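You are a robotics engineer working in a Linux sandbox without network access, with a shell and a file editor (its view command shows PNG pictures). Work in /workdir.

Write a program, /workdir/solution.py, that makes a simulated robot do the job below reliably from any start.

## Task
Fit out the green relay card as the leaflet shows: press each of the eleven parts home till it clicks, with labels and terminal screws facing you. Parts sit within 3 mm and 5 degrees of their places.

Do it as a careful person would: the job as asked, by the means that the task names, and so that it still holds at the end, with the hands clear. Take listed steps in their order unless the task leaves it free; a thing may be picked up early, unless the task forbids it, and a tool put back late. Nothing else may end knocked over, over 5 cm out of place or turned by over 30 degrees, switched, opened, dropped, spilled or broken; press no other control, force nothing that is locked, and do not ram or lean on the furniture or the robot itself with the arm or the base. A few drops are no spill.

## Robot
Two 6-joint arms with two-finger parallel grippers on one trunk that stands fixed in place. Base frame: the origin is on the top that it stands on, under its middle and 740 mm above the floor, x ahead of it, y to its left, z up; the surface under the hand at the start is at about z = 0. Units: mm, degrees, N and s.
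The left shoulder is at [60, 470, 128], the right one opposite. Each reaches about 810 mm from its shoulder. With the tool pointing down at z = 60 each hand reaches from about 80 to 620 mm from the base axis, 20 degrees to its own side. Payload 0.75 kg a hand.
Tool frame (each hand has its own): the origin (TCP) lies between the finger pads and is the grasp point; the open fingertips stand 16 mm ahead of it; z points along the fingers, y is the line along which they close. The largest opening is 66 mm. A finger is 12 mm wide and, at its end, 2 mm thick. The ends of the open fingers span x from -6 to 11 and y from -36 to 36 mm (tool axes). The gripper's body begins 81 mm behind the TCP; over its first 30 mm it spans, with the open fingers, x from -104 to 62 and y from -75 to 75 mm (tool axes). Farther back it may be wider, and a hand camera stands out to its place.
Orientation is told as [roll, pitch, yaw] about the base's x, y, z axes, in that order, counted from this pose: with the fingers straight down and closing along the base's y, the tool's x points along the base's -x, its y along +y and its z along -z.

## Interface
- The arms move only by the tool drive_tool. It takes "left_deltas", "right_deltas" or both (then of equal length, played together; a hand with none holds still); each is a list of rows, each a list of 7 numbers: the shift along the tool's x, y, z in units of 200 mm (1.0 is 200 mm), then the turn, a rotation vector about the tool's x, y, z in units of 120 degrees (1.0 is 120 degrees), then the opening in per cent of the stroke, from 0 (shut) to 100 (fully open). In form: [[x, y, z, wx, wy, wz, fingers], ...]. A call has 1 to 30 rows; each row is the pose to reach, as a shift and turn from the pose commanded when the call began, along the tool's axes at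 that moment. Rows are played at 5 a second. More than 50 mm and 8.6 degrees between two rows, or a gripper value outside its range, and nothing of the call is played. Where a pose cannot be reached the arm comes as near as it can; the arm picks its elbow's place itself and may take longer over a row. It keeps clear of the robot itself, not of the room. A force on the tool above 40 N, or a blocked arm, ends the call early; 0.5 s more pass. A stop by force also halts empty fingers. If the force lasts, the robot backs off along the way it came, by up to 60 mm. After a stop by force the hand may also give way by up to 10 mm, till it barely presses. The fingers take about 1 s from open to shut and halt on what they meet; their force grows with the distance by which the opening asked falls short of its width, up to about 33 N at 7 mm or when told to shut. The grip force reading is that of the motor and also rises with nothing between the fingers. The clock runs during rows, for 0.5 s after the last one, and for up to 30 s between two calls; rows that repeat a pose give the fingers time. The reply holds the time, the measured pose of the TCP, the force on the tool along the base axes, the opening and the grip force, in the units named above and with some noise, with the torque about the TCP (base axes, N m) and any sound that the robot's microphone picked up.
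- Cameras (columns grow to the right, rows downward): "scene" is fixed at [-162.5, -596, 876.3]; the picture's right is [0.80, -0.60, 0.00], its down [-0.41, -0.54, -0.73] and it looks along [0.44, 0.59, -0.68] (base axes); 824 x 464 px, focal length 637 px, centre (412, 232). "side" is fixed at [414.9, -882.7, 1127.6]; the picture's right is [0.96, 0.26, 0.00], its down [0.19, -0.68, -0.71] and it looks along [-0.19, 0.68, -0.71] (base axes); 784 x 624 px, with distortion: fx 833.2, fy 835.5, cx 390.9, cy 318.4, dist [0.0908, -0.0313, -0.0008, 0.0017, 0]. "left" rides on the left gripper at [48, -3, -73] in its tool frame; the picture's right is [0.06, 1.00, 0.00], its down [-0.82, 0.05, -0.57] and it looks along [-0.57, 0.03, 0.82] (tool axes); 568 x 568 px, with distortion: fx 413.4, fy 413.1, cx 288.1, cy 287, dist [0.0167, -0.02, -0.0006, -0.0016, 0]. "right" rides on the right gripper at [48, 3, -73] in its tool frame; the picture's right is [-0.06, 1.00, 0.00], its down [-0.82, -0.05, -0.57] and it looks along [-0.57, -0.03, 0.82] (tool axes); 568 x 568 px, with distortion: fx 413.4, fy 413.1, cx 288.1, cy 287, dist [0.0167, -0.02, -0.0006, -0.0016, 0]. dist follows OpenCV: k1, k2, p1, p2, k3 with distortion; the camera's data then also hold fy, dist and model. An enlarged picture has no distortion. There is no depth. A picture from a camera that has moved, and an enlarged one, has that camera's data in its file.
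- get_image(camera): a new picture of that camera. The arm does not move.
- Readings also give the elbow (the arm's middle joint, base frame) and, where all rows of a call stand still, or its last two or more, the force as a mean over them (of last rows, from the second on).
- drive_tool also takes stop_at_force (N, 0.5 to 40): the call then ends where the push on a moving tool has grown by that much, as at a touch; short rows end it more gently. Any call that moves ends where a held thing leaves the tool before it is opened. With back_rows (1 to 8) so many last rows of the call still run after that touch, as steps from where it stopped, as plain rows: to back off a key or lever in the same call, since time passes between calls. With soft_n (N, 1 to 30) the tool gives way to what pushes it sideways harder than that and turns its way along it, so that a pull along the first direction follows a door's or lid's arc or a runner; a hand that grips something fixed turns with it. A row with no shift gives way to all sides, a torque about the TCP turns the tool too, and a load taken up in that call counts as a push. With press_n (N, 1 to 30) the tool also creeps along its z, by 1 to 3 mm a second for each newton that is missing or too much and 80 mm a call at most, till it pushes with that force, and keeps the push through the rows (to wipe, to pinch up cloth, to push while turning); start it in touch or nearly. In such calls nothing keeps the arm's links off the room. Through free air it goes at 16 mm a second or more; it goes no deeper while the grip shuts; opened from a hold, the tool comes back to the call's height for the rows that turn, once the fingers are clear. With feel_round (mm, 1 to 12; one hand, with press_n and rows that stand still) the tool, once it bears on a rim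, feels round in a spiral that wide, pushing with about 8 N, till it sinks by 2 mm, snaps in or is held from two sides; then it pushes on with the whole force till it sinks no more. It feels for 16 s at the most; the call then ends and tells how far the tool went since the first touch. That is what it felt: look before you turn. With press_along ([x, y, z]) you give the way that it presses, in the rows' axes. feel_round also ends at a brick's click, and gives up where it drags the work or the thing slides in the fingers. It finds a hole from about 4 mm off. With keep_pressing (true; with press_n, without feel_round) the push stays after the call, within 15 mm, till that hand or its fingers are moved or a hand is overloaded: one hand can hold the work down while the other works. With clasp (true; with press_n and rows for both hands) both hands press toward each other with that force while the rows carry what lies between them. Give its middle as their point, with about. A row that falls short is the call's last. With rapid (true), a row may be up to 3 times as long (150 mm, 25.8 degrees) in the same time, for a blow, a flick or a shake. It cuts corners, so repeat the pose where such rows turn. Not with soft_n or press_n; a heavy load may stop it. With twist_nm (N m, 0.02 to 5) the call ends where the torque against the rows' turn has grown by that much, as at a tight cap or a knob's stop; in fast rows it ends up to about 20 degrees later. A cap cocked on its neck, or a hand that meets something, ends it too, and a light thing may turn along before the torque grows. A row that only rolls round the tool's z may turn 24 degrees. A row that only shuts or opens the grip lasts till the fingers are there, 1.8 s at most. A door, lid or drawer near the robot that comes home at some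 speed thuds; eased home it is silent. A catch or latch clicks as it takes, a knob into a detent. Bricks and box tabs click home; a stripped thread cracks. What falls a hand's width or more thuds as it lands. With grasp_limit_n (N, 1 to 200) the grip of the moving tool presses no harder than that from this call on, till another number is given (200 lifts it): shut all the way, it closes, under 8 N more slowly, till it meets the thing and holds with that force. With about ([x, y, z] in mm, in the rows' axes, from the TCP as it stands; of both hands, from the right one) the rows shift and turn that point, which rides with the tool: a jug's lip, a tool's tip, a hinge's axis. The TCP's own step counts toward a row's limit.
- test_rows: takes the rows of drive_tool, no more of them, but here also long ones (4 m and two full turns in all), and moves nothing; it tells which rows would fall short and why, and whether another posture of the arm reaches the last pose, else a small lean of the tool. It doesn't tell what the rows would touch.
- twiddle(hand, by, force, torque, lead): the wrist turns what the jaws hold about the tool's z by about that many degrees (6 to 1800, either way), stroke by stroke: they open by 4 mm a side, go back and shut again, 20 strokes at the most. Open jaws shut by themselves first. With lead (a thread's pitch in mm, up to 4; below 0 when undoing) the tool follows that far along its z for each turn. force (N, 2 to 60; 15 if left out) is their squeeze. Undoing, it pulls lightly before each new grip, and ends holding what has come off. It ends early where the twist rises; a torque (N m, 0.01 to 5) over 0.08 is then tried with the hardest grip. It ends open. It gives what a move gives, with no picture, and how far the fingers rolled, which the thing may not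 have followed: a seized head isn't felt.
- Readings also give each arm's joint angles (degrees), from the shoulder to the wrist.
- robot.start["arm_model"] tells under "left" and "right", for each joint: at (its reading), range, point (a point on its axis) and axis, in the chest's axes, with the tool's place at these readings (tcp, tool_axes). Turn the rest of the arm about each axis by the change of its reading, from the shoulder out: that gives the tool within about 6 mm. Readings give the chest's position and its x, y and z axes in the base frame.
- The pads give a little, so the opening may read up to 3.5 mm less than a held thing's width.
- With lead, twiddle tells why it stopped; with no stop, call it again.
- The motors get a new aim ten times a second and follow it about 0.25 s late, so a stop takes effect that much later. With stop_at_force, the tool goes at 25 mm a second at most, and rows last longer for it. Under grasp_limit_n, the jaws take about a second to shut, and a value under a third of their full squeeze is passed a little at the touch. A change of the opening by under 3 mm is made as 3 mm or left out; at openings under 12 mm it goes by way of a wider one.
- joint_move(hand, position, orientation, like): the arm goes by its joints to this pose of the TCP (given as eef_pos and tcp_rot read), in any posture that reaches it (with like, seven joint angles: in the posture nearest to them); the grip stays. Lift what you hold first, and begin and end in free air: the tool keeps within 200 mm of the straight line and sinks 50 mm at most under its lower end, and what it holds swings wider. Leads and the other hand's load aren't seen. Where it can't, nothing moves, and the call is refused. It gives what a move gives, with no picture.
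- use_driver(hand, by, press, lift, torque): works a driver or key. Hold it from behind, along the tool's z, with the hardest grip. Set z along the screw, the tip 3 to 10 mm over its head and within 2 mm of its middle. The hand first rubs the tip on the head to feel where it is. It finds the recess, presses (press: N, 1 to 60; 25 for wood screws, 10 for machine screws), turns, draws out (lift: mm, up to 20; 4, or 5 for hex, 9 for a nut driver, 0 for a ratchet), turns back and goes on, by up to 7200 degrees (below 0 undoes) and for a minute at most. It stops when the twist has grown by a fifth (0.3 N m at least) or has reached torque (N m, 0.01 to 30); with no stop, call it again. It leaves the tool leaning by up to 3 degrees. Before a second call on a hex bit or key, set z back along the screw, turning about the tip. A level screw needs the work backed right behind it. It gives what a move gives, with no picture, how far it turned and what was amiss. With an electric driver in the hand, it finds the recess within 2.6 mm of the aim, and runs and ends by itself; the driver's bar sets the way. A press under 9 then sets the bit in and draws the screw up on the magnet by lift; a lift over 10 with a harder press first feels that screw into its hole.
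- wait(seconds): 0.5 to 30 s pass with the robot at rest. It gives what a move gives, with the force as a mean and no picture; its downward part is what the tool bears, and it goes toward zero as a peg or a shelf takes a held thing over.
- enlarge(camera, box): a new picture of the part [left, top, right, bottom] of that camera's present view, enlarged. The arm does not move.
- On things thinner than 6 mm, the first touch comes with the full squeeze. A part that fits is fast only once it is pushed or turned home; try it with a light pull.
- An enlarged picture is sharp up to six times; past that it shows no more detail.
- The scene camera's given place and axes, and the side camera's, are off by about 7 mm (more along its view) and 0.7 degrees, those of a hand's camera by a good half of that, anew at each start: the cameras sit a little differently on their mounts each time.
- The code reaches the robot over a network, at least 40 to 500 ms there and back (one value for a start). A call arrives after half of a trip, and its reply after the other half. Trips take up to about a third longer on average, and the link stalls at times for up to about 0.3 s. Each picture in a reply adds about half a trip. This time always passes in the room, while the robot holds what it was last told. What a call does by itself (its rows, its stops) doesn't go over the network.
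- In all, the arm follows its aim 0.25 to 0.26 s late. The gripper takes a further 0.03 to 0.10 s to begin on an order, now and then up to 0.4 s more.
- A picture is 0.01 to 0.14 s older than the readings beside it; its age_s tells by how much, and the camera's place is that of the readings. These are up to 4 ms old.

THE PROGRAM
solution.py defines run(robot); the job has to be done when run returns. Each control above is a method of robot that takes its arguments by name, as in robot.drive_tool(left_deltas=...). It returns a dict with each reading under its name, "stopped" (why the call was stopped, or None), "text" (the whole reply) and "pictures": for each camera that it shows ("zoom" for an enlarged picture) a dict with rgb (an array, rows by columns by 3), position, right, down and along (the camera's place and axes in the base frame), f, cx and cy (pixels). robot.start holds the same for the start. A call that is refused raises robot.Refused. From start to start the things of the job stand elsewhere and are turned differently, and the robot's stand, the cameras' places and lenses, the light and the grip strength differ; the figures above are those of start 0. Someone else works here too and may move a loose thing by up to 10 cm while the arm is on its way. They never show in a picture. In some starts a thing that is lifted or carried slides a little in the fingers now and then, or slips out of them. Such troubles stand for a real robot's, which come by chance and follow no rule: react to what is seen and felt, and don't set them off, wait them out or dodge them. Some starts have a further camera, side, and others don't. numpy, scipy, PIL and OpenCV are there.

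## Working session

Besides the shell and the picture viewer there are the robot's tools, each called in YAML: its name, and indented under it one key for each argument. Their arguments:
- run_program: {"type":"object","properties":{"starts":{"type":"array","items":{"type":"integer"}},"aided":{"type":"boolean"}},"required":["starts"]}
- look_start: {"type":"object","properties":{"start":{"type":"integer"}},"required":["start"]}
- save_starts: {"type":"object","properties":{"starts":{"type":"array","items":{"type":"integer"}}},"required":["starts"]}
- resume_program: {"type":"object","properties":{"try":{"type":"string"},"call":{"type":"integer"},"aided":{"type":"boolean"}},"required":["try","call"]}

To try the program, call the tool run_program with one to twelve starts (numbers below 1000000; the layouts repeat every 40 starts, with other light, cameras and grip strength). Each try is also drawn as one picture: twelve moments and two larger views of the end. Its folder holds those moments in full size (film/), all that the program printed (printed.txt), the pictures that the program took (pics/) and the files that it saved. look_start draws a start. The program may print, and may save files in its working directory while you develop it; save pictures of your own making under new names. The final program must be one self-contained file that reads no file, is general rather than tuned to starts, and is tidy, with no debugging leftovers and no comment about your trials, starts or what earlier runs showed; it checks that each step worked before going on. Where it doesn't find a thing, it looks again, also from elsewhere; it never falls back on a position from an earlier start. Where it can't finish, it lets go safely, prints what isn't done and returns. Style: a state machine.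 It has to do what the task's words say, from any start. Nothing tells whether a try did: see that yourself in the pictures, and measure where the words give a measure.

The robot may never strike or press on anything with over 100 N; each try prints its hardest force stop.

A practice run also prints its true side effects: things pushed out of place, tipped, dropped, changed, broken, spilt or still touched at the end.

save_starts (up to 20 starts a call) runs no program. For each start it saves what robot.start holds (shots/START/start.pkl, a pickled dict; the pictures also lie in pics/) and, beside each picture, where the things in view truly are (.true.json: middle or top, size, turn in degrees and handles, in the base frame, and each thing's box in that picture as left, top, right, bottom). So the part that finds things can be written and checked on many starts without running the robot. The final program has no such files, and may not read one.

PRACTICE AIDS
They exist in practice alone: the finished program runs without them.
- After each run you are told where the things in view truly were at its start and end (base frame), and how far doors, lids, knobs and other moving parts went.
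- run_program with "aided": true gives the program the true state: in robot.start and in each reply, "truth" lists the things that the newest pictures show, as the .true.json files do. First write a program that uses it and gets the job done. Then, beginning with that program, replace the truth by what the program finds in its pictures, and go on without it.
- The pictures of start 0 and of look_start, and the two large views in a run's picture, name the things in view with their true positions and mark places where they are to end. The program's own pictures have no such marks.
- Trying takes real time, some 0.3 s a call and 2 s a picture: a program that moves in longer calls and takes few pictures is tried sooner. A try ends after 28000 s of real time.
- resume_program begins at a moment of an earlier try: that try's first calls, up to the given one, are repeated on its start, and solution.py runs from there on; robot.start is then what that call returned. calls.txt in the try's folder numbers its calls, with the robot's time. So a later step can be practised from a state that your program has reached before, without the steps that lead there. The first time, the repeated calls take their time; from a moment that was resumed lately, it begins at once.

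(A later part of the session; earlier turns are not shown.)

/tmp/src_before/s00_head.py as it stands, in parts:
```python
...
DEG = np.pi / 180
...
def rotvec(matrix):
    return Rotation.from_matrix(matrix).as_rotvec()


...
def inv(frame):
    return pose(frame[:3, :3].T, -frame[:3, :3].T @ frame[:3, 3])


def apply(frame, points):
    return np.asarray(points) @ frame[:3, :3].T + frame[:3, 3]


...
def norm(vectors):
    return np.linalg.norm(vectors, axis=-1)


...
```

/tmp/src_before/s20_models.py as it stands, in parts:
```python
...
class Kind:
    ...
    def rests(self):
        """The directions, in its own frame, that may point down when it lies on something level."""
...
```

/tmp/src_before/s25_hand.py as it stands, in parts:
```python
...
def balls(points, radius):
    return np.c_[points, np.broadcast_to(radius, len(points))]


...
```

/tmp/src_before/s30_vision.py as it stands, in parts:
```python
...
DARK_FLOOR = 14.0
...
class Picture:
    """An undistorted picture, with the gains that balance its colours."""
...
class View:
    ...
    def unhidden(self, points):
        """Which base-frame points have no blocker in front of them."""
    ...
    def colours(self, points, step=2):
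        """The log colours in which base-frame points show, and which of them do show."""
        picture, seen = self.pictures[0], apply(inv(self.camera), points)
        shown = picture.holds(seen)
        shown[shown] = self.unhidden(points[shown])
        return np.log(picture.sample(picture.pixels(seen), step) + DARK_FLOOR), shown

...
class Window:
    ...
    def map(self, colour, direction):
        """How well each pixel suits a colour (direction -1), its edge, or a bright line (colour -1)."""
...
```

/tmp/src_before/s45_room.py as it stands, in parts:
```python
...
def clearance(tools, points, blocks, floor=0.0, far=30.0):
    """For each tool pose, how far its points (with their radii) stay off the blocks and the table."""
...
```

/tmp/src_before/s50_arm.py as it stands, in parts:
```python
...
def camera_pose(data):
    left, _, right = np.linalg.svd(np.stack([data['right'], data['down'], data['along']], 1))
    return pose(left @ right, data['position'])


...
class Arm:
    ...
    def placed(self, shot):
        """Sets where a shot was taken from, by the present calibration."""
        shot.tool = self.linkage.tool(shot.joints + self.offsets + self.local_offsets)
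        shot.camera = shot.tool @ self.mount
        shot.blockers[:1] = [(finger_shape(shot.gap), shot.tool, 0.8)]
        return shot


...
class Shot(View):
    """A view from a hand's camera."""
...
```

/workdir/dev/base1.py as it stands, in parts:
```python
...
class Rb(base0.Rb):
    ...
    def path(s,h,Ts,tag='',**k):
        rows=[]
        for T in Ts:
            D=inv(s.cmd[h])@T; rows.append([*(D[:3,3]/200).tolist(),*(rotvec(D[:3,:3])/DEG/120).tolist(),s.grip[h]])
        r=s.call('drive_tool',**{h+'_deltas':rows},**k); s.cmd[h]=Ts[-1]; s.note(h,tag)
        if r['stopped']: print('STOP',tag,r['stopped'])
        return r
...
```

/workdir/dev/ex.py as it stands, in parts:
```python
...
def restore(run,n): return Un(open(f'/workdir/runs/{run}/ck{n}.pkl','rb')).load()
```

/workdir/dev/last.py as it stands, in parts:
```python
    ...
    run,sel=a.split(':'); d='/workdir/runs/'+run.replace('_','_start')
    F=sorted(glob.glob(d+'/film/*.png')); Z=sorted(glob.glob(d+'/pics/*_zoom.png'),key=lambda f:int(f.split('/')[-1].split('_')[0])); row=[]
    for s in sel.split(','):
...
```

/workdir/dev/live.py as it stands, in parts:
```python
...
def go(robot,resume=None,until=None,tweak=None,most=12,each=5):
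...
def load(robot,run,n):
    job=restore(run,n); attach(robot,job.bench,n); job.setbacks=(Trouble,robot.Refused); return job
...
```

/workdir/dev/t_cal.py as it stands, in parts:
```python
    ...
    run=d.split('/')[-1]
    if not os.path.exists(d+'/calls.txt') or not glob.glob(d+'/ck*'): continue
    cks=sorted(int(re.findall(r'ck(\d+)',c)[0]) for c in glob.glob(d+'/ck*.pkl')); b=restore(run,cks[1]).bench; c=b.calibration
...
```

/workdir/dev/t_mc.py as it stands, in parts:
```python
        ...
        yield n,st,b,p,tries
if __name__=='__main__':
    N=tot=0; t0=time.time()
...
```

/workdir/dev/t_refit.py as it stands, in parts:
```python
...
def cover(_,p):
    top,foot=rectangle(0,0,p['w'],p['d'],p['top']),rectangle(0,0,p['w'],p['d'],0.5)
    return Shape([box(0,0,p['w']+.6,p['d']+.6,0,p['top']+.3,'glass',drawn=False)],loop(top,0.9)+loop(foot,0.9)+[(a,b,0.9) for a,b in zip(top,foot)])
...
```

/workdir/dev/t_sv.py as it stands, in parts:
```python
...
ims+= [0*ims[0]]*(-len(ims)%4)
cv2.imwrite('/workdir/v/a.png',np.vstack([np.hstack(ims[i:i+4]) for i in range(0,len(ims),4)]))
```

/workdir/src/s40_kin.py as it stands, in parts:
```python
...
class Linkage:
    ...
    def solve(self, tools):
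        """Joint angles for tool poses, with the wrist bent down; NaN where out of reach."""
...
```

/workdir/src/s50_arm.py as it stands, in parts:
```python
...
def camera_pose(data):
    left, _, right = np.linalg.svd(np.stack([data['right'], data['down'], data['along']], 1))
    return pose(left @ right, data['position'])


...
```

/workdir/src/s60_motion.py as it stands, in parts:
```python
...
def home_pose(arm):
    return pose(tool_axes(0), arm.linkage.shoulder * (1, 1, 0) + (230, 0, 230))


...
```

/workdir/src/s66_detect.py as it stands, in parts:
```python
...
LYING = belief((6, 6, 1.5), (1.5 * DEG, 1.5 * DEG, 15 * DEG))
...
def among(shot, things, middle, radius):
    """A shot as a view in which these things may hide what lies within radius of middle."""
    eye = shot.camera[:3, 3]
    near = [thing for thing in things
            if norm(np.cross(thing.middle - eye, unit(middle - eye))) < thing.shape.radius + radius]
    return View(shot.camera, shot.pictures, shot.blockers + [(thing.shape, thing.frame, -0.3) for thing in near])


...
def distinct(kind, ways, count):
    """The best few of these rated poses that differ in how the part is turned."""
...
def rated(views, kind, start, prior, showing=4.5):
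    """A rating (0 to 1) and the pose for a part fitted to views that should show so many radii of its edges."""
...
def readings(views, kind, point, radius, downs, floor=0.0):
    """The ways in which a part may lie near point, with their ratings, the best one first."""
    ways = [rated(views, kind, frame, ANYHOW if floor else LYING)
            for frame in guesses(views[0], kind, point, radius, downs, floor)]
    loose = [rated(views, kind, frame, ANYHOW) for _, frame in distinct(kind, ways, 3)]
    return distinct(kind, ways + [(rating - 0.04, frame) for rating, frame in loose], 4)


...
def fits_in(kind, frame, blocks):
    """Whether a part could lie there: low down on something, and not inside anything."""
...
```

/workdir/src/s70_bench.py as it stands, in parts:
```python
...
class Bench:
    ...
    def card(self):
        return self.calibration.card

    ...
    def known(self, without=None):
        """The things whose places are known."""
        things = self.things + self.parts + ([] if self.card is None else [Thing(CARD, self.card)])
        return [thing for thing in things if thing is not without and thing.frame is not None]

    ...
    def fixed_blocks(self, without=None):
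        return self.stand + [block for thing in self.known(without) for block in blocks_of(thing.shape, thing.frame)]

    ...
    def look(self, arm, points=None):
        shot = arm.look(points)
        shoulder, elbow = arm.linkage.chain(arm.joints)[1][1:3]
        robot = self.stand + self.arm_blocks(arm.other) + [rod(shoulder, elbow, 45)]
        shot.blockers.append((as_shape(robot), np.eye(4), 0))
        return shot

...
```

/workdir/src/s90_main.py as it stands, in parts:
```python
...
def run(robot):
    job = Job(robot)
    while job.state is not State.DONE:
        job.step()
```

run_program:
  starts: [414,415,416,417,418,419,420,421]

```text
start 414: the program ran to its end; ended at 851 s after 523 calls; force stops 0; side effects: none; picture: runs/048_start414/film.png
truly, at the start (base frame, mm): plug-in relay middle [398.0, 81.0, 21.0], turned -149.0 degrees; plug-in relay middle [341.0, 345.0, 21.0], turned 80.0 degrees; plug-in relay middle [402.0, 278.0, 21.0], turned -74.0 degrees; timer module middle [210.0, 272.0, 24.0], turned -141.0 degrees; processor module middle [221.0, 446.0, 11.0], turned -13.0 degrees; orange terminal block middle [409.0, 157.0, 12.0], turned -119.0 degrees; green terminal block middle [455.0, -139.0, 8.0], turned -37.0 degrees; grey terminal block middle [144.0, -154.0, 12.0], turned -109.0 degrees; red fuse middle [308.0, 289.0, 3.0], turned -66.0 degrees; beige fuse middle [117.0, -72.0, 3.0], turned -44.0 degrees; fuse cover middle [110.0, 30.0, 16.0], turned 137.0 degrees; leaflet middle [541.0, -510.0, 133.0], turned -90.0 degrees; clogged element middle [390.0, -390.0, 18.0], turned 90.0 degrees; scrap tray middle [280.0, -315.0, 15.0], turned -90.0 degrees; leaflet middle [548.0, 163.0, 133.0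], turned -91.0 degrees; parts holder middle [310.0, -85.0, 7.0], turned -90.0 degrees
truly, at the end (base frame, mm): plug-in relay middle [310.0, 207.0, 41.0], turned -90.0 degrees; plug-in relay middle [310.0, 149.0, 41.0], turned -90.0 degrees; plug-in relay middle [310.0, 33.0, 41.0], turned -90.0 degrees; timer module middle [310.0, 91.0, 44.0], turned -90.0 degrees; processor module middle [252.0, 65.0, 27.0], turned -90.0 degrees; orange terminal block middle [189.0, 205.0, 31.0], turned -90.0 degrees; green terminal block middle [189.0, 140.0, 31.0], turned -90.0 degrees; grey terminal block middle [189.0, 55.0, 31.0], turned -90.0 degrees; red fuse middle [252.0, 195.0, 32.0], turned -91.0 degrees; beige fuse middle [252.0, 168.0, 32.0], turned 90.0 degrees; fuse cover middle [252.0, 182.0, 32.0], turned 90.0 degrees; clogged element middle [390.0, -390.0, 18.0], turned 90.0 degrees; scrap tray middle [280.0, -315.0, 15.0], turned -90.0 degrees; leaflet middle [541.0, -510.0, 133.0], turned -90.0 degrees; leaflet middle [548.0, 163.0, 133.0], turned -91.0 degrees; parts holder middle [310.0, -85.0, 7.0], turned -90.0 degrees
All eleven parts are home.

start 415: the program ran to its end; ended at 1758 s after 709 calls; force stops 0; side effects: none; picture: runs/048_start415/film.png
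truly, at the start (base frame, mm): plug-in relay middle [376.0, 300.0, 21.0], turned 121.0 degrees; plug-in relay middle [86.0, 348.0, 21.0], turned 75.0 degrees; plug-in relay middle [372.0, 96.0, 21.0], turned 32.0 degrees; timer module middle [128.0, 138.0, 24.0], turned -89.0 degrees; processor module middle [384.0, 180.0, 11.0], turned 134.0 degrees; orange terminal block middle [121.0, -123.0, 12.0], turned -109.0 degrees; green terminal block middle [413.0, 56.0, 8.0], turned 137.0 degrees; grey terminal block middle [328.0, -216.0, 12.0], turned -157.0 degrees; red fuse middle [216.0, -194.0, 3.0], turned -161.0 degrees; beige fuse middle [434.0, -212.0, 3.0], turned 130.0 degrees; fuse cover middle [419.0, -293.0, 16.0], turned -138.0 degrees; clogged element middle [390.0, -440.0, 18.0], turned 90.0 degrees; leaflet middle [541.0, -560.0, 133.0], turned -90.0 degrees; scrap tray middle [280.0, -365.0, 15.0], turned -90.0 degrees; leaflet middle [541.0, 70.0, 133.0], turned -90.0 degrees; parts holder middle [310.0, -135.0, 7.0], turned -90.0 degrees
truly, at the end (base frame, mm): plug-in relay middle [310.0, 99.0, 41.0], turned -90.0 degrees; plug-in relay middle [310.0, -17.0, 41.0], turned -90.0 degrees; plug-in relay middle [310.0, 157.0, 41.0], turned -90.0 degrees; timer module middle [310.0, 41.0, 44.0], turned -90.0 degrees; processor module middle [252.0, 15.0, 27.0], turned -90.0 degrees; orange terminal block middle [189.0, 155.0, 31.0], turned -90.0 degrees; green terminal block middle [189.0, 90.0, 31.0], turned -90.0 degrees; grey terminal block middle [189.0, 5.0, 31.0], turned -90.0 degrees; red fuse middle [252.0, 145.0, 31.0], turned 90.0 degrees; beige fuse middle [252.0, 119.0, 31.0], turned 90.0 degrees; fuse cover middle [252.0, 132.0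, 32.0], turned -90.0 degrees; clogged element middle [390.0, -440.0, 18.0], turned 90.0 degrees; scrap tray middle [280.0, -365.0, 15.0], turned -90.0 degrees; leaflet middle [541.0, -560.0, 133.0], turned -90.0 degrees; parts holder middle [310.0, -135.0, 7.0], turned -90.0 degrees
relay: it is not where it was thought to be
relay: it is nowhere to be seen
relay: it is not where it was thought to be
relay: it is nowhere to be seen
orange terminal block: the card does not show as it should
All eleven parts are home.

start 416: the program ran to its end; ended at 831 s after 531 calls; force stops 0; side effects: none; picture: runs/048_start416/film.png
truly, at the start (base frame, mm): plug-in relay middle [197.0, 392.0, 21.0], turned 145.0 degrees; plug-in relay middle [127.0, 166.0, 21.0], turned 46.0 degrees; plug-in relay middle [405.0, 40.0, 21.0], turned -68.0 degrees; timer module middle [316.0, 256.0, 24.0], turned -37.0 degrees; processor module middle [271.0, 373.0, 11.0], turned -89.0 degrees; orange terminal block middle [325.0, -67.0, 12.0], turned 87.0 degrees; green terminal block middle [100.0, -104.0, 8.0], turned 130.0 degrees; grey terminal block middle [366.0, -7.0, 8.0], turned -83.0 degrees; red fuse middle [358.0, -79.0, 3.0], turned -176.0 degrees; beige fuse middle [172.0, -115.0, 3.0], turned 56.0 degrees; fuse cover middle [170.0, -257.0, 16.0], turned -118.0 degrees; parts holder middle [310.0, -135.0, 7.0], turned -90.0 degrees; leaflet middle [547.0, 93.0, 133.0], turned -89.0 degrees; scrap tray middle [280.0, -365.0, 15.0], turned -90.0 degrees
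truly, at the end (base frame, mm): plug-in relay middle [310.0, 157.0, 41.0], turned -90.0 degrees; plug-in relay middle [310.0, -17.0, 41.0], turned -90.0 degrees; plug-in relay middle [310.0, 99.0, 41.0], turned -90.0 degrees; timer module middle [310.0, 41.0, 44.0], turned -90.0 degrees; processor module middle [252.0, 15.0, 27.0], turned -90.0 degrees; orange terminal block middle [189.0, 155.0, 31.0], turned -90.0 degrees; green terminal block middle [189.0, 90.0, 31.0], turned -90.0 degrees; grey terminal block middle [189.0, 5.0, 31.0], turned -90.0 degrees; red fuse middle [252.0, 145.0, 31.0], turned 90.0 degrees; beige fuse middle [252.0, 119.0, 31.0], turned -90.0 degrees; fuse cover middle [252.0, 132.0, 32.0], turned -90.0 degrees; clogged element middle [390.0, -440.0, 18.0], turned 90.0 degrees; scrap tray middle [280.0, -365.0, 15.0], turned -90.0 degrees; leaflet middle [541.0, -560.0, 133.0], turned -90.0 degrees; parts holder middle [310.0, -135.0, 7.0], turned -90.0 degrees
All eleven parts are home.

start 417: the program ran to its end; ended at 865 s after 495 calls; force stops 0; side effects: none; picture: runs/048_start417/film.png
truly, at the start (base frame, mm): plug-in relay middle [407.0, 166.0, 21.0], turned 43.0 degrees; plug-in relay middle [237.0, 284.0, 21.0], turned -7.0 degrees; plug-in relay middle [86.0, 312.0, 21.0], turned -176.0 degrees; timer module middle [342.0, 326.0, 24.0], turned 47.0 degrees; processor module middle [412.0, 373.0, 11.0], turned 7.0 degrees; orange terminal block middle [67.0, -108.0, 12.0], turned 110.0 degrees; green terminal block middle [190.0, -119.0, 8.0], turned 113.0 degrees; grey terminal block middle [326.0, 239.0, 12.0], turned -31.0 degrees; red fuse middle [357.0, 22.0, 3.0], turned -1.0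 degrees; beige fuse middle [469.0, -210.0, 3.0], turned -159.0 degrees; fuse cover middle [347.0, -222.0, 16.0], turned -35.0 degrees; parts holder middle [310.0, -135.0, 7.0], turned -90.0 degrees; leaflet middle [553.0, 88.0, 133.0], turned -90.0 degrees; scrap tray middle [280.0, -365.0, 15.0], turned -90.0 degrees
truly, at the end (base frame, mm): plug-in relay middle [310.0, 157.0, 41.0], turned -90.0 degrees; plug-in relay middle [310.0, 99.0, 41.0], turned -90.0 degrees; plug-in relay middle [310.0, -17.0, 41.0], turned -90.0 degrees; timer module middle [310.0, 41.0, 44.0], turned -90.0 degrees; processor module middle [252.0, 15.0, 27.0], turned -90.0 degrees; orange terminal block middle [189.0, 155.0, 31.0], turned -90.0 degrees; green terminal block middle [189.0, 90.0, 31.0], turned -90.0 degrees; grey terminal block middle [189.0, 5.0, 31.0], turned -90.0 degrees; red fuse middle [252.0, 145.0, 31.0], turned -90.0 degrees; beige fuse middle [252.0, 119.0, 31.0], turned 90.0 degrees; fuse cover middle [252.0, 132.0, 32.0], turned -90.0 degrees; clogged element middle [390.0, -440.0, 18.0], turned 90.0 degrees; scrap tray middle [280.0, -365.0, 15.0], turned -90.0 degrees; leaflet middle [541.0, -560.0, 133.0], turned -90.0 degrees; parts holder middle [310.0, -135.0, 7.0], turned -90.0 degrees
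All eleven parts are home.

start 418: the program ran to its end; ended at 1004 s after 571 calls; force stops 0; side effects: none; picture: runs/048_start418/film.png
truly, at the start (base frame, mm): plug-in relay middle [102.0, 344.0, 21.0], turned 42.0 degrees; plug-in relay middle [192.0, 267.0, 21.0], turned -19.0 degrees; plug-in relay middle [350.0, 316.0, 21.0], turned 44.0 degrees; timer module middle [29.0, 151.0, 24.0], turned 123.0 degrees; processor module middle [338.0, 400.0, 11.0], turned 134.0 degrees; orange terminal block middle [365.0, 0.0, 12.0], turned -58.0 degrees; green terminal block middle [396.0, -95.0, 8.0], turned 70.0 degrees; grey terminal block middle [394.0, 85.0, 12.0], turned 174.0 degrees; red fuse middle [306.0, -268.0, 3.0], turned -169.0 degrees; beige fuse middle [375.0, -207.0, 3.0], turned -119.0 degrees; fuse cover middle [119.0, -121.0, 16.0], turned -31.0 degrees; parts holder middle [310.0, -135.0, 7.0], turned -90.0 degrees; leaflet middle [546.0, 50.0, 133.0], turned -90.0 degrees; scrap tray middle [280.0, -365.0, 15.0], turned -90.0 degrees
truly, at the end (base frame, mm): plug-in relay middle [310.0, -17.0, 41.0], turned -90.0 degrees; plug-in relay middle [310.0, 99.0, 41.0], turned -90.0 degrees; plug-in relay middle [310.0, 157.0, 41.0], turned -90.0 degrees; timer module middle [310.0, 41.0, 44.0], turned -90.0 degrees; processor module middle [252.0, 15.0, 27.0], turned -90.0 degrees; orange terminal block middle [189.0, 155.0, 31.0], turned -90.0 degrees; green terminal block middle [189.0, 90.0, 31.0], turned -90.0 degrees; grey terminal block middle [189.0, 5.0, 31.0], turned -90.0 degrees; red fuse middle [252.0, 145.0, 31.0], turned 90.0 degrees; beige fuse middle [252.0, 119.0, 31.0], turned 90.0 degrees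; fuse cover middle [252.0, 132.0, 32.0], turned -90.0 degrees; clogged element middle [390.0, -440.0, 18.0], turned 90.0 degrees; scrap tray middle [280.0, -365.0, 15.0], turned -90.0 degrees; leaflet middle [541.0, -560.0, 133.0], turned -90.0 degrees; parts holder middle [310.0, -135.0, 7.0], turned -90.0 degrees
relay: it no longer lies as it did
relay: it is not where it was thought to be
green terminal block: it no longer lies as it did
All eleven parts are home.

start 419: the program ran to its end; ended at 1091 s after 641 calls; force stops 0; side effects: none; picture: runs/048_start419/film.png
truly, at the start (base frame, mm): plug-in relay middle [380.0, 150.0, 21.0], turned -38.0 degrees; plug-in relay middle [195.0, 361.0, 21.0], turned -92.0 degrees; plug-in relay middle [313.0, 365.0, 21.0], turned -178.0 degrees; timer module middle [250.0, 321.0, 24.0], turned 51.0 degrees; processor module middle [310.0, 432.0, 11.0], turned 10.0 degrees; orange terminal block middle [150.0, -77.0, 8.0], turned 134.0 degrees; green terminal block middle [428.0, -194.0, 8.0], turned -106.0 degrees; grey terminal block middle [405.0, -253.0, 12.0], turned 153.0 degrees; red fuse middle [283.0, -161.0, 3.0], turned -114.0 degrees; beige fuse middle [319.0, -67.0, 9.0], turned -27.0 degrees; fuse cover middle [270.0, -244.0, 16.0], turned 26.0 degrees; parts holder middle [301.0, -102.0, 7.0], turned -87.0 degrees; leaflet middle [526.0, 146.0, 133.0], turned -87.0 degrees; scrap tray middle [280.0, -365.0, 15.0], turned -90.0 degrees
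truly, at the end (base frame, mm): plug-in relay middle [310.0, 157.0, 41.0], turned -90.0 degrees; plug-in relay middle [310.0, -17.0, 41.0], turned -90.0 degrees; plug-in relay middle [310.0, 99.0, 41.0], turned -90.0 degrees; timer module middle [310.0, 41.0, 44.0], turned -90.0 degrees; processor module middle [252.0, 15.0, 27.0], turned -90.0 degrees; orange terminal block middle [189.0, 155.0, 31.0], turned -90.0 degrees; green terminal block middle [189.0, 90.0, 31.0], turned -90.0 degrees; grey terminal block middle [189.0, 5.0, 31.0], turned -90.0 degrees; red fuse middle [252.0, 145.0, 31.0], turned 91.0 degrees; beige fuse middle [252.0, 119.0, 31.0], turned -90.0 degrees; fuse cover middle [252.0, 132.0, 32.0], turned 90.0 degrees; clogged element middle [390.0, -440.0, 18.0], turned 90.0 degrees; scrap tray middle [280.0, -365.0, 15.0], turned -90.0 degrees; leaflet middle [541.0, -560.0, 133.0], turned -90.0 degrees; leaflet middle [526.0, 146.0, 133.0], turned -87.0 degrees; parts holder middle [302.0, -103.0, 7.0], turned -88.0 degrees
green terminal block: it no longer lies as it did
green terminal block: the hand was stopped on its way: stopped in row 8 (left hand): the held thing left the tool; the commanded pose is now the measured one
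All eleven parts are home.

start 420: the program ran to its end; ended at 897 s after 549 calls; force stops 0; side effects: none; picture: runs/048_start420/film.png
truly, at the start (base frame, mm): plug-in relay middle [159.0, 242.0, 21.0], turned 111.0 degrees; plug-in relay middle [326.0, 291.0, 21.0], turned -91.0 degrees; plug-in relay middle [224.0, 211.0, 21.0], turned 3.0 degrees; timer module middle [394.0, 356.0, 24.0], turned -163.0 degrees; processor module middle [189.0, 366.0, 11.0], turned 48.0 degrees; orange terminal block middle [354.0, -186.0, 12.0], turned 166.0 degrees; green terminal block middle [395.0, 22.0, 8.0], turned 118.0 degrees; grey terminal block middle [428.0, -227.0, 12.0], turned -33.0 degrees; red fuse middle [315.0, -70.0, 3.0], turned 56.0 degrees; beige fuse middle [182.0, -72.0, 3.0], turned -57.0 degrees; fuse cover middle [166.0, -139.0, 16.0], turned -72.0 degrees; clogged element middle [390.0, -440.0, 18.0], turned 90.0 degrees; leaflet middle [541.0, -560.0, 133.0], turned -90.0 degrees; scrap tray middle [280.0, -365.0, 15.0], turned -90.0 degrees; parts holder middle [310.0, -135.0, 7.0], turned -90.0 degrees
truly, at the end (base frame, mm): plug-in relay middle [310.0, -17.0, 41.0], turned -89.0 degrees; plug-in relay middle [310.0, 157.0, 41.0], turned -90.0 degrees; plug-in relay middle [310.0, 99.0, 41.0], turned -90.0 degrees; timer module middle [310.0, 41.0, 44.0], turned -90.0 degrees; processor module middle [252.0, 15.0, 27.0], turned -90.0 degrees; orange terminal block middle [189.0, 155.0, 31.0], turned -90.0 degrees; green terminal block middle [189.0, 90.0, 31.0], turned -90.0 degrees; grey terminal block middle [189.0, 5.0, 31.0], turned -90.0 degrees; red fuse middle [252.0, 145.0, 31.0], turned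 -90.0 degrees; beige fuse middle [252.0, 119.0, 31.0], turned 90.0 degrees; fuse cover middle [252.0, 132.0, 32.0], turned -90.0 degrees; clogged element middle [390.0, -440.0, 18.0], turned 90.0 degrees; scrap tray middle [280.0, -365.0, 15.0], turned -90.0 degrees; leaflet middle [541.0, -560.0, 133.0], turned -90.0 degrees; parts holder middle [310.0, -135.0, 7.0], turned -90.0 degrees
relay: the hand was stopped on its way: stopped in row 6 (left hand): the held thing left the tool; the commanded pose is now the measured one
relay: the hand was stopped on its way: stopped in row 21 (right hand): the held thing left the tool; the commanded pose is now the measured one
All eleven parts are home.

start 421: the program ran to its end; ended at 889 s after 495 calls; force stops 0; side effects: none; picture: runs/048_start421/film.png
truly, at the start (base frame, mm): plug-in relay middle [131.0, 114.0, 21.0], turned 66.0 degrees; plug-in relay middle [155.0, 240.0, 21.0], turned 87.0 degrees; plug-in relay middle [225.0, 313.0, 21.0], turned -7.0 degrees; timer module middle [298.0, 356.0, 24.0], turned 97.0 degrees; processor module middle [314.0, 239.0, 11.0], turned -55.0 degrees; orange terminal block middle [116.0, -133.0, 12.0], turned -9.0 degrees; green terminal block middle [450.0, -189.0, 8.0], turned -84.0 degrees; grey terminal block middle [199.0, -144.0, 12.0], turned 13.0 degrees; red fuse middle [459.0, -138.0, 3.0], turned -22.0 degrees; beige fuse middle [364.0, -29.0, 3.0], turned -25.0 degrees; fuse cover middle [254.0, -244.0, 16.0], turned 171.0 degrees; parts holder middle [338.0, -165.0, 7.0], turned -80.0 degrees; leaflet middle [518.0, 142.0, 133.0], turned -92.0 degrees; scrap tray middle [280.0, -365.0, 15.0], turned -90.0 degrees
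truly, at the end (base frame, mm): plug-in relay middle [310.0, 157.0, 41.0], turned -90.0 degrees; plug-in relay middle [310.0, 99.0, 41.0], turned -90.0 degrees; timer module middle [310.0, 41.0, 44.0], turned -90.0 degrees; processor module middle [252.0, 15.0, 27.0], turned -90.0 degrees; orange terminal block middle [189.0, 155.0, 31.0], turned -90.0 degrees; green terminal block middle [189.0, 90.0, 31.0], turned -90.0 degrees; grey terminal block middle [189.0, 5.0, 31.0], turned -90.0 degrees; red fuse middle [252.0, 145.0, 31.0], turned 90.0 degrees; beige fuse middle [252.0, 119.0, 31.0], turned 90.0 degrees; fuse cover middle [252.0, 132.0, 32.0], turned -90.0 degrees; clogged element middle [390.0, -440.0, 18.0], turned 90.0 degrees; scrap tray middle [280.0, -365.0, 15.0], turned -90.0 degrees; leaflet middle [541.0, -560.0, 133.0], turned -90.0 degrees; parts holder middle [338.0, -165.0, 7.0], turned -80.0 degrees; leaflet middle [518.0, 142.0, 133.0], turned -92.0 degrees
All eleven parts are home.
```

View /workdir/runs/048_start421/film.png

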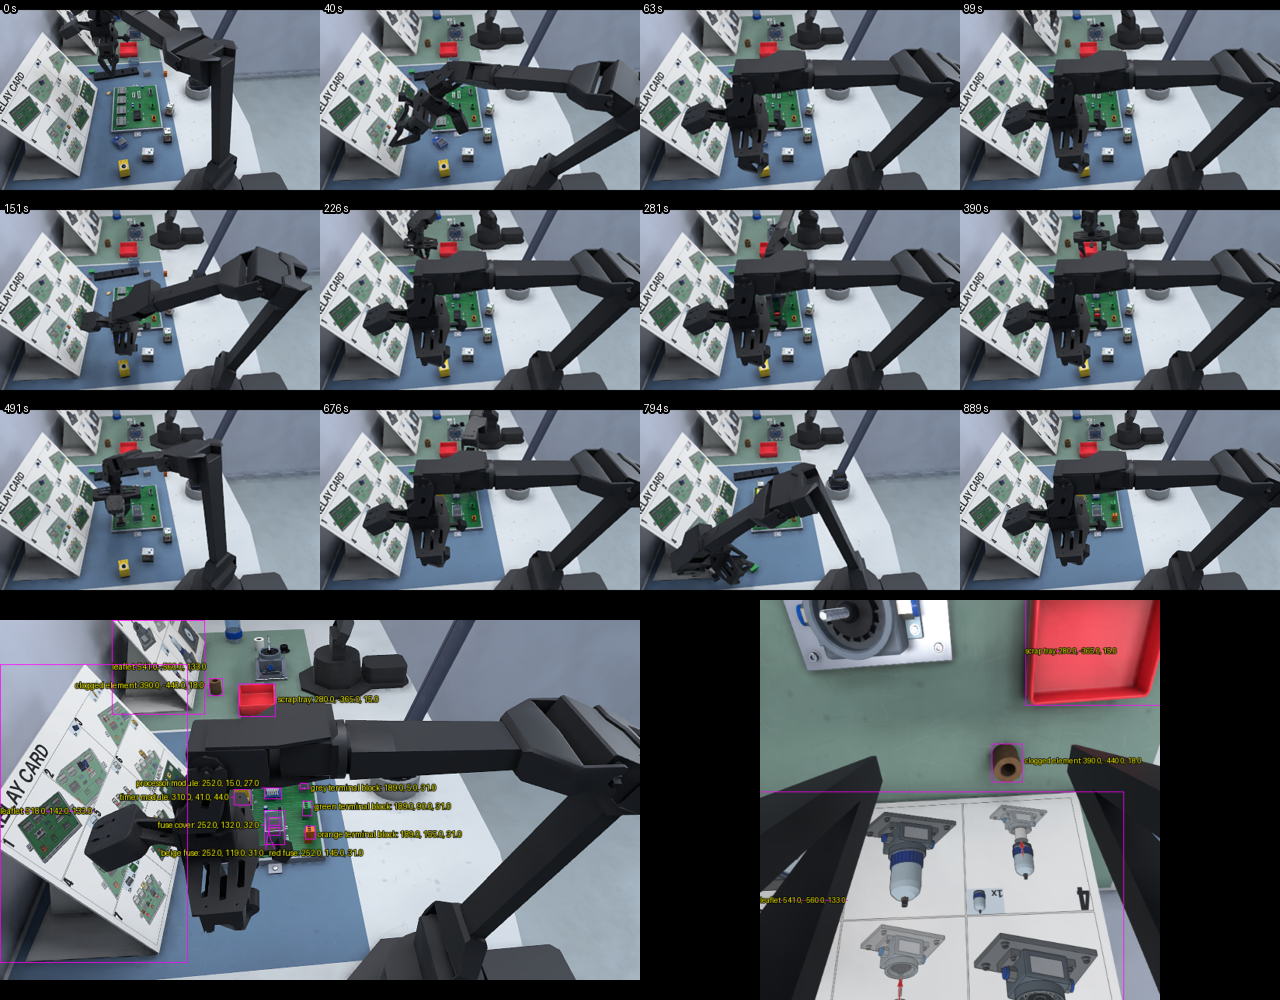

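View /workdir/runs/048_start415/film.png

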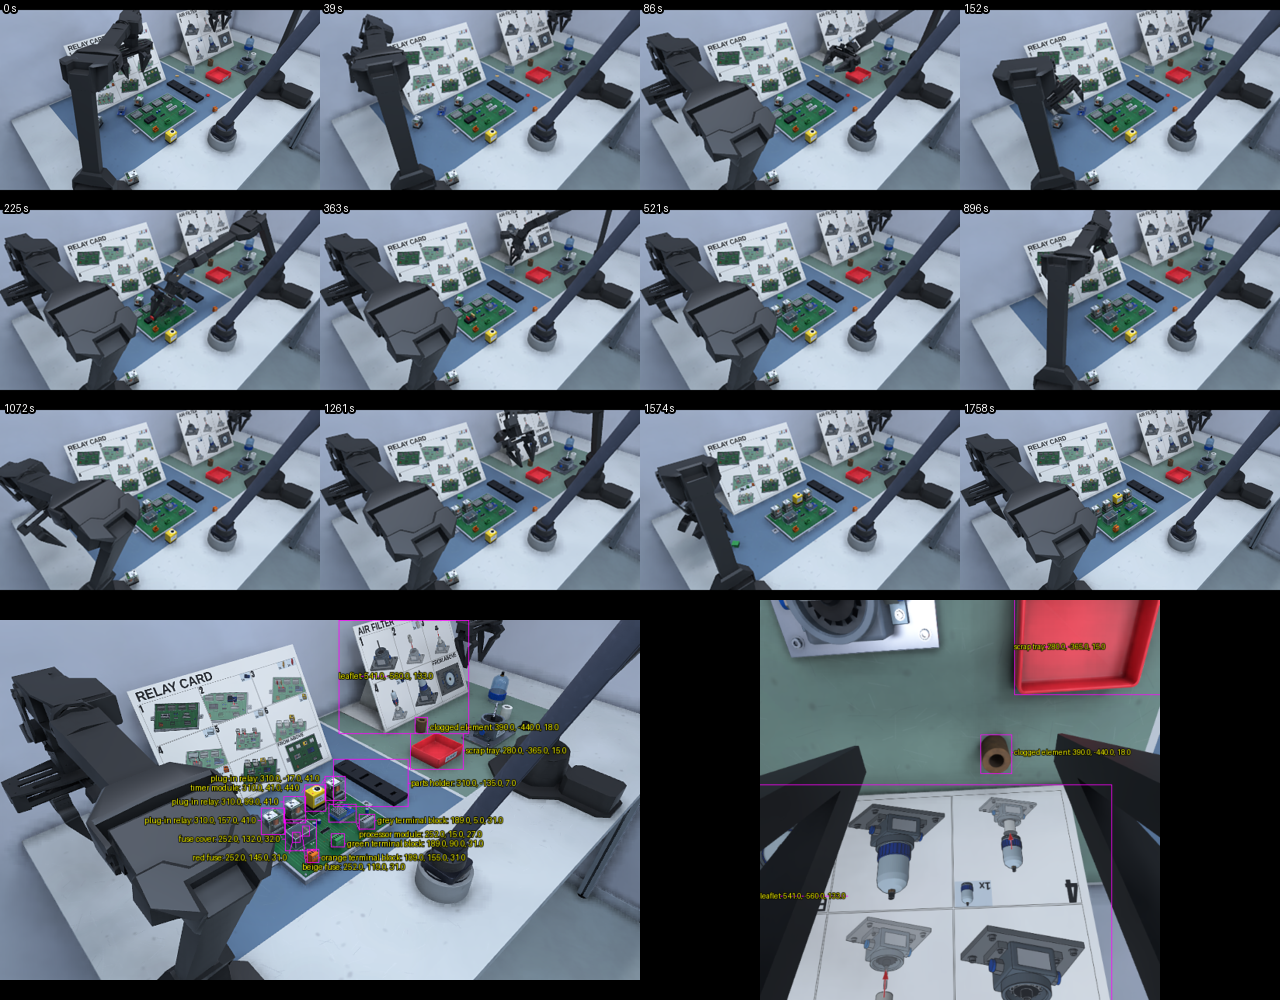

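```bash
cd /workdir/dev; cat > cover.py <<'E'
# cover.py RUN x,y,z [t0 t1]: crops round a point from all hand pictures that hold it
import sys,glob,json,cv2,numpy as np
def crops(run,P,t0=0,t1=1e9,half=60):
    d='/workdir/runs/'+run.replace('_','_start'); P=np.array(P,float)
    calls=[(int(l.split()[0]),float(l.split()[1])) for l in open(d+'/calls.txt') if 'enlarge' in l]
    files=sorted(glob.glob(d+'/pics/*_zoom.png'),key=lambda f:int(f.split('/')[-1].split('_')[0])); out=[]
    for (c,t),f in zip(calls,files):
        if not t0<=t<=t1: continue
        j=json.load(open(f.replace('.png','.json'))); v=P-j['position']; z=v@j['along']; u=np.array([v@j['right'],v@j['down']])*j['f']/z+(j['cx'],j['cy'])
        im=cv2.imread(f)
        if z<0 or u.min()<-10 or u.max()>im.shape[0]+10: continue
        sc=100/(half*j['f']/z); im=cv2.warpAffine(im,np.array([[sc,0,100-sc*u[0]],[0,sc,100-sc*u[1]]]),(200,200),flags=cv2.INTER_CUBIC)
        cv2.putText(im,f'{run[4:]} #{c} {t:.0f}s',(2,12),0,.42,(0,255,255),1); out.append(im)
    return out
def sheet(ims,n=7):
    ims=ims+[0*ims[0]]*(-len(ims)%n); cv2.imwrite('/workdir/v/a.png',np.vstack([np.hstack(ims[i:i+n]) for i in range(0,len(ims),n)]))
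if __name__=='__main__':
    sheet(crops(sys.argv[1],eval(sys.argv[2]),*map(float,sys.argv[3:])))
E
python -c "
from cover import *
sheet(crops('048_415',(86,348,21),0,1400)+crops('048_421',(310,-17,41),560,900)[:4])"
```

```text
(no output)
```

View /workdir/v/a.png

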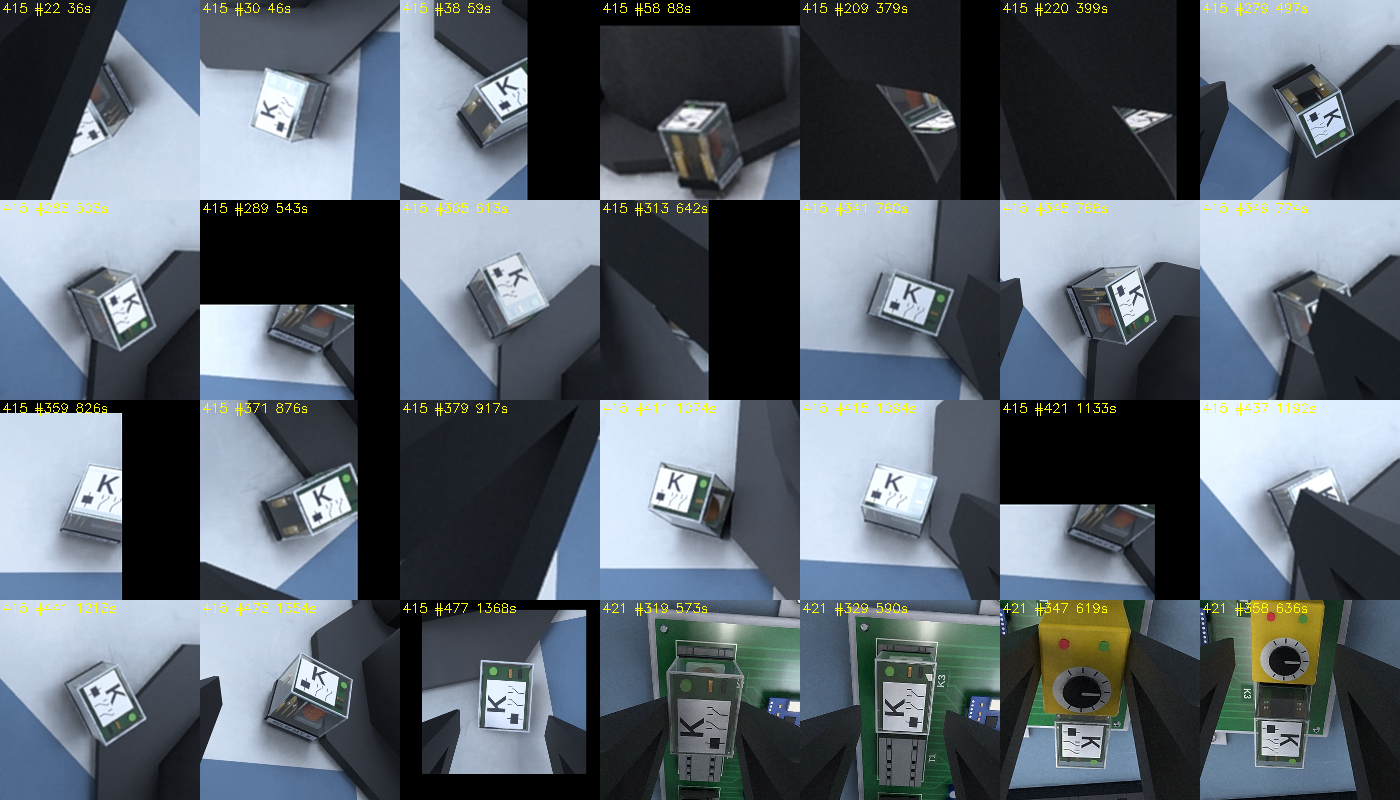

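```bash
cd /workdir; cat src/s45_room.py; cat > solution.py <<'E'
import sys; sys.path.insert(0,'/workdir/dev')
import live
def run(robot): live.go(robot,until=lambda j: j.state.name=='CHOOSE')
E
```

```text
from s25_hand import *


# ---------------------------------------------------------------- obstacles

@dataclass
class Block:
    """A box about a frame's origin, grown by rounding across that frame's z."""
    frame: np.ndarray
    half: np.ndarray
    rounding: float = 0.0

    def distance(self, points):
        beyond = np.abs(apply(inv(self.frame), points)) - self.half
        across = norm(np.maximum(beyond[:, :2], 0)) + np.minimum(beyond[:, :2].max(1), 0) - self.rounding
        return (np.hypot(np.maximum(across, 0), np.maximum(beyond[:, 2], 0))
                + np.minimum(np.maximum(across, beyond[:, 2]), 0))


def blocks_of(shape, frame):
    """A block round each solid of a shape, but for the slight ones."""
    bounds = [(solid.rings.min((0, 1)), solid.rings.max((0, 1))) for solid in shape.solids]
    return [Block(frame @ shift((low + high) / 2), (high - low) / 2) for low, high in bounds
            if (high - low).min() > 0.5 and (high - low).max() > 4.5]


def rod(start, end, radius):
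    start, end = np.array(start, float), np.array(end, float)
    along = unit(end - start)
    across = unit(np.cross(along, (0.36, 0.8, 0.48)))
    return Block(pose(np.c_[across, np.cross(along, across), along], (start + end) / 2),
                 EZ * norm(end - start) / 2, radius)


def clearance(tools, points, blocks, floor=0.0, far=30.0):
    """For each tool pose, how far its points (with their radii) stay off the blocks and the table."""
    tools = np.reshape(tools, (-1, 4, 4))
    placed = (points[:, :3] @ np.swapaxes(tools[:, :3, :3], 1, 2) + tools[:, None, :3, 3]).reshape(-1, 3)
    radii = np.tile(points[:, 3], len(tools))
    room = np.minimum(placed[:, 2] - floor - radii, far)
    x, y, z = placed.T.copy()
    for block in blocks:
        reach = np.abs(block.frame[:3, :3]) @ (block.half + block.rounding * (EX + EY)) + far + points[:, 3].max()
        middle = block.frame[:3, 3]
        near = np.flatnonzero((z < middle[2] + reach[2]) & (np.abs(x - middle[0]) < reach[0])
                              & (np.abs(y - middle[1]) < reach[1]))
        if len(near):
            room[near] = np.minimum(room[near], block.distance(placed[near]) - radii[near])
    return room.reshape(len(tools), len(points)).min(1)
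```

run_program:
  starts: [415]

```text
start 415: the program ran to its end; ended at 116 s after 74 calls; force stops 0; side effects: none; picture: runs/049_start415/film.png
truly, at the start (base frame, mm): plug-in relay middle [376.0, 300.0, 21.0], turned 121.0 degrees; plug-in relay middle [86.0, 348.0, 21.0], turned 75.0 degrees; plug-in relay middle [372.0, 96.0, 21.0], turned 32.0 degrees; timer module middle [128.0, 138.0, 24.0], turned -89.0 degrees; processor module middle [384.0, 180.0, 11.0], turned 134.0 degrees; orange terminal block middle [121.0, -123.0, 12.0], turned -109.0 degrees; green terminal block middle [413.0, 56.0, 8.0], turned 137.0 degrees; grey terminal block middle [328.0, -216.0, 12.0], turned -157.0 degrees; red fuse middle [216.0, -194.0, 3.0], turned -161.0 degrees; beige fuse middle [434.0, -212.0, 3.0], turned 130.0 degrees; fuse cover middle [419.0, -293.0, 16.0], turned -138.0 degrees; clogged element middle [390.0, -440.0, 18.0], turned 90.0 degrees; leaflet middle [541.0, -560.0, 133.0], turned -90.0 degrees; scrap tray middle [280.0, -365.0, 15.0], turned -90.0 degrees; leaflet middle [541.0, 70.0, 133.0], turned -90.0 degrees; parts holder middle [310.0, -135.0, 7.0], turned -90.0 degrees
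truly, at the end (base frame, mm): plug-in relay middle [376.0, 300.0, 21.0], turned 121.0 degrees; plug-in relay middle [86.0, 348.0, 21.0], turned 75.0 degrees; plug-in relay middle [372.0, 96.0, 21.0], turned 32.0 degrees; timer module middle [128.0, 138.0, 24.0], turned -89.0 degrees; processor module middle [384.0, 180.0, 11.0], turned 134.0 degrees; orange terminal block middle [121.0, -123.0, 12.0], turned -109.0 degrees; green terminal block middle [413.0, 56.0, 8.0], turned 137.0 degrees; grey terminal block middle [328.0, -216.0, 12.0], turned -157.0 degrees; red fuse middle [216.0, -194.0, 3.0], turned -161.0 degrees; beige fuse middle [434.0, -212.0, 3.0], turned 130.0 degrees; fuse cover middle [419.0, -293.0, 16.0], turned -138.0 degrees; clogged element middle [390.0, -440.0, 18.0], turned 90.0 degrees; scrap tray middle [280.0, -365.0, 15.0], turned -90.0 degrees; leaflet middle [541.0, -560.0, 133.0], turned -90.0 degrees; parts holder middle [310.0, -135.0, 7.0], turned -90.0 degrees
```

```bash
cd /workdir/dev; cat > replay.py <<'E'
from live import *
def shots_of(run,b):
    d='/workdir/runs/'+run
    calls=[int(l.split()[0]) for l in open(d+'/calls.txt') if 'enlarge' in l]
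    files=dict(zip(calls,sorted(glob.glob(d+'/pics/*_zoom.png'),key=lambda f:int(f.split('/')[-1].split('_')[0]))))
    def shot(c,side,gap=66):
        f=files[c]; data=json.load(open(f.replace('.png','.json'))); data['rgb']=cv2.imread(f)[:,:,::-1].copy()
        a=getattr(b,side)
        a.local_offsets=np.zeros(6); a.read_joints=a.linkage.solve(camera_pose(data)@inv(a.told_mount))
        a.other.read_joints=a.other.linkage.solve(home_pose(a.other))
        a.look=lambda *x: a.placed(Shot(None,[Picture(data,a.balance)],arm=a,joints=a.read_joints,gap=gap))
        s=b.look(a); del a.look; return s
    return shot
E
cat > t_415.py <<'E'
from replay import *
b=restore('049_start415',74).bench; shot=shots_of('048_start415',b)
p=min(b.parts,key=lambda p:norm(p.middle-(86,348,21))); k=p.kind; print(p.middle,b.card[:3,3],rotvec(b.card[:3,:3])/DEG,b.left.offsets/DEG)
for c in (279,283,341,345,411,441,473):
    v=among(shot(c,'left'),b.known(p),p.middle,60)
    w=distinct(k,[rated([v],k,p.frame,LYING)]+readings([v],k,p.middle,14,k.rests(),0),4); r,f=w[0]
    pts=np.vstack([k.shape.corners,k.shape.middle+.5*(k.shape.corners-k.shape.middle)])
    print(c,round(r,2),apply(f,k.shape.middle),fits_in(k,f,b.fixed_blocks(p)),clearance(f,balls(pts,0),b.fixed_blocks(p)),'unhidden',v.unhidden(apply(f,pts)).mean())
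E
python t_415.py; grep spotted ../runs/049_start415/log.txt
```

```text
[ 88.78 349.19  21.  ] [256.4   69.88  -0.01] [ -0.     0.   -90.31] [-0.53  0.01  0.19  1.05 -1.07 -1.07]
279 0.78 [ 88.11 349.68  20.3 ] True [-8.86] unhidden 0.9809782608695652
283 0.64 [ 88.32 349.24  20.71] True [-8.28] unhidden 0.9836956521739131
341 0.74 [ 88.25 349.39  20.46] True [-8.54] unhidden 0.9809782608695652
345 0.73 [ 87.44 349.64  20.21] True [-8.89] unhidden 0.9809782608695652
411 0.57 [ 87.97 350.68  20.89] False [-9.95] unhidden 0.9646739130434783
441 0.65 [ 87.48 349.28  20.18] True [-8.59] unhidden 0.9809782608695652
473 0.72 [ 87.67 350.16  20.28] False [-9.38] unhidden 0.9782608695652174
 128 #74 spotted processor module 0.75 [386.2 179.7 -0.5 | 0.1 0.4 133.7]
 130 #74 spotted timer module 0.80 [128.9 139.1 -0.3 | 0.3 0.8 -89.9]
 144 #74 spotted relay 0.76 [374.0 94.4 -0.4 | -1.7 -0.2 31.4]
 144 #74 spotted relay 0.69 [378.6 299.3 -0.2 | -0.2 -0.0 121.3]
 144 #74 spotted relay 0.58 [88.9 349.0 -0.0 | -0.7 -0.1 74.8]
 149 #74 spotted green terminal block 0.68 [405.8 46.4 7.3 | 39.1 101.5 102.6]
 153 #74 spotted orange terminal block 0.73 [119.9 -122.6 0.3 | -0.7 0.0 -111.9]
 154 #74 spotted red fuse 0.78 [223.7 -190.6 1.7 | 114.0 19.6 -119.0]
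 161 #74 spotted beige fuse 0.60 [423.3 -200.1 3.0 | 32.3 85.0 -50.8]
 162 #74 spotted grey terminal block 0.86 [326.9 -216.8 -0.0 | -0.4 -0.2 -157.1]
 163 #74 spotted fuse cover 0.77 [418.7 -294.2 -2.3 | 0.3 -0.4 41.8]
```

```bash
cd /workdir/dev; grep -n -E "stand\b|barred|fixed_blocks|fits_in" ../src/s*.py | cut -c1-190; cat > t_foot.py <<'E'
from replay import *
b=restore('049_start415',74).bench; shot=shots_of('048_start415',b); ims=[]
for c in (30,341,411,441,415,305):
    s=shot(c,'left'); s.blockers=s.blockers[:1]
    st=np.arange(-150,150,.75); G=np.stack(np.meshgrid(st,-st),-1); P=np.dstack([G+(60,470),np.full(G.shape[:2],20)])
    px,sh=s.colours(P,1); im=np.clip((np.exp(px)-DARK_FLOOR)*1.5,0,255).astype(np.uint8)[:,:,::-1].copy(); im[~sh]=0
    for r in (95,110): cv2.circle(im,(200,200),int(r/.75),(0,255,255),1)
    ims.append(im)
cv2.imwrite('/workdir/v/a.png',np.vstack([np.hstack(ims[:3]),np.hstack(ims[3:])]))
E
python t_foot.py
```

```text
../src/s50_arm.py:9:FINGER_GIVE = 0.036  # by how many mm a newton the fingers stand wider than is read
../src/s50_arm.py:38:        self.barred = [rod(self.foot, self.foot + 84 * EZ, 118), rod(self.foot, self.foot + 300 * EZ, 70)]
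../src/s50_arm.py:87:    def barred_at(self, tool):
../src/s50_arm.py:90:        return [Block(error @ block.frame, block.half, block.rounding + 2) for block in self.barred]
../src/s65_find.py:88:    """The leaflets that stand behind the card, going by their lower edges, and the wall behind them."""
../src/s66_detect.py:176:def fits_in(kind, frame, blocks):
../src/s70_bench.py:26:        self.stand = [rod((0, 0, 0), (0, 0, 38), 52), rod((0, 0, 38), (0, 0, 110), 42), rod(*POLE, 28)]
../src/s70_bench.py:28:            self.stand += [rod(arm.foot, arm.foot + 22 * EZ, 110), rod(arm.foot, arm.foot + 160 * EZ, 70)]
../src/s70_bench.py:50:    def fixed_blocks(self, without=None):
../src/s70_bench.py:51:        return self.stand + [block for thing in self.known(without) for block in blocks_of(thing.shape, thing.frame)]
../src/s70_bench.py:55:        return arm.barred + self.arm_blocks(arm.other) + self.fixed_blocks()
../src/s70_bench.py:89:        robot = self.stand + self.arm_blocks(arm.other) + [rod(shoulder, elbow, 45)]
../src/s72_seek.py:37:    bare = np.min([block.distance(CELLS) for block in bench.stand], 0) > 0
../src/s72_seek.py:66:    return fits_in(kind, frame, bench.fixed_blocks() + boxes)
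../src/s72_seek.py:145:        if ways[0][0] < 0.45 or not fits_in(kind, ways[0][1], bench.fixed_blocks(part)):
../src/s75_plan.py:110:    blocks = bench.fixed_blocks() + arm.barred
../src/s75_plan.py:125:        self.blocks = bench.fixed_blocks(part)
../src/s75_plan.py:127:            self.blocks += nearest.barred_at(pose(FINGERS_DOWN, part.middle))
../src/s75_plan.py:156:            allowed = clearance(source @ grasp, hand_balls(opening), arm.barred_at(source @ grasp), -99)[0] > -1
../src/s80_handle.py:125:    arm.move(tools[np.argmax(clearance(tools, points, bench.fixed_blocks()) < 1)])
../src/s80_handle.py:151:                or clearance(goal, hand_balls(move.hold.width), bench.fixed_blocks())[0] < -2):
../src/s80_handle.py:209:    costs = [body_crowding(tools, strain(arm, tools, 0), bench.fixed_blocks(part)) + crosswise
../src/s85_room.py:14:    room = clearance(frames, skin, bench.fixed_blocks(thing), -99)
../src/s85_room.py:41:            room = clearance(tools, hand_balls(hold.width + 9), bench.fixed_blocks(thing) + arm.barred, -9).min()
```

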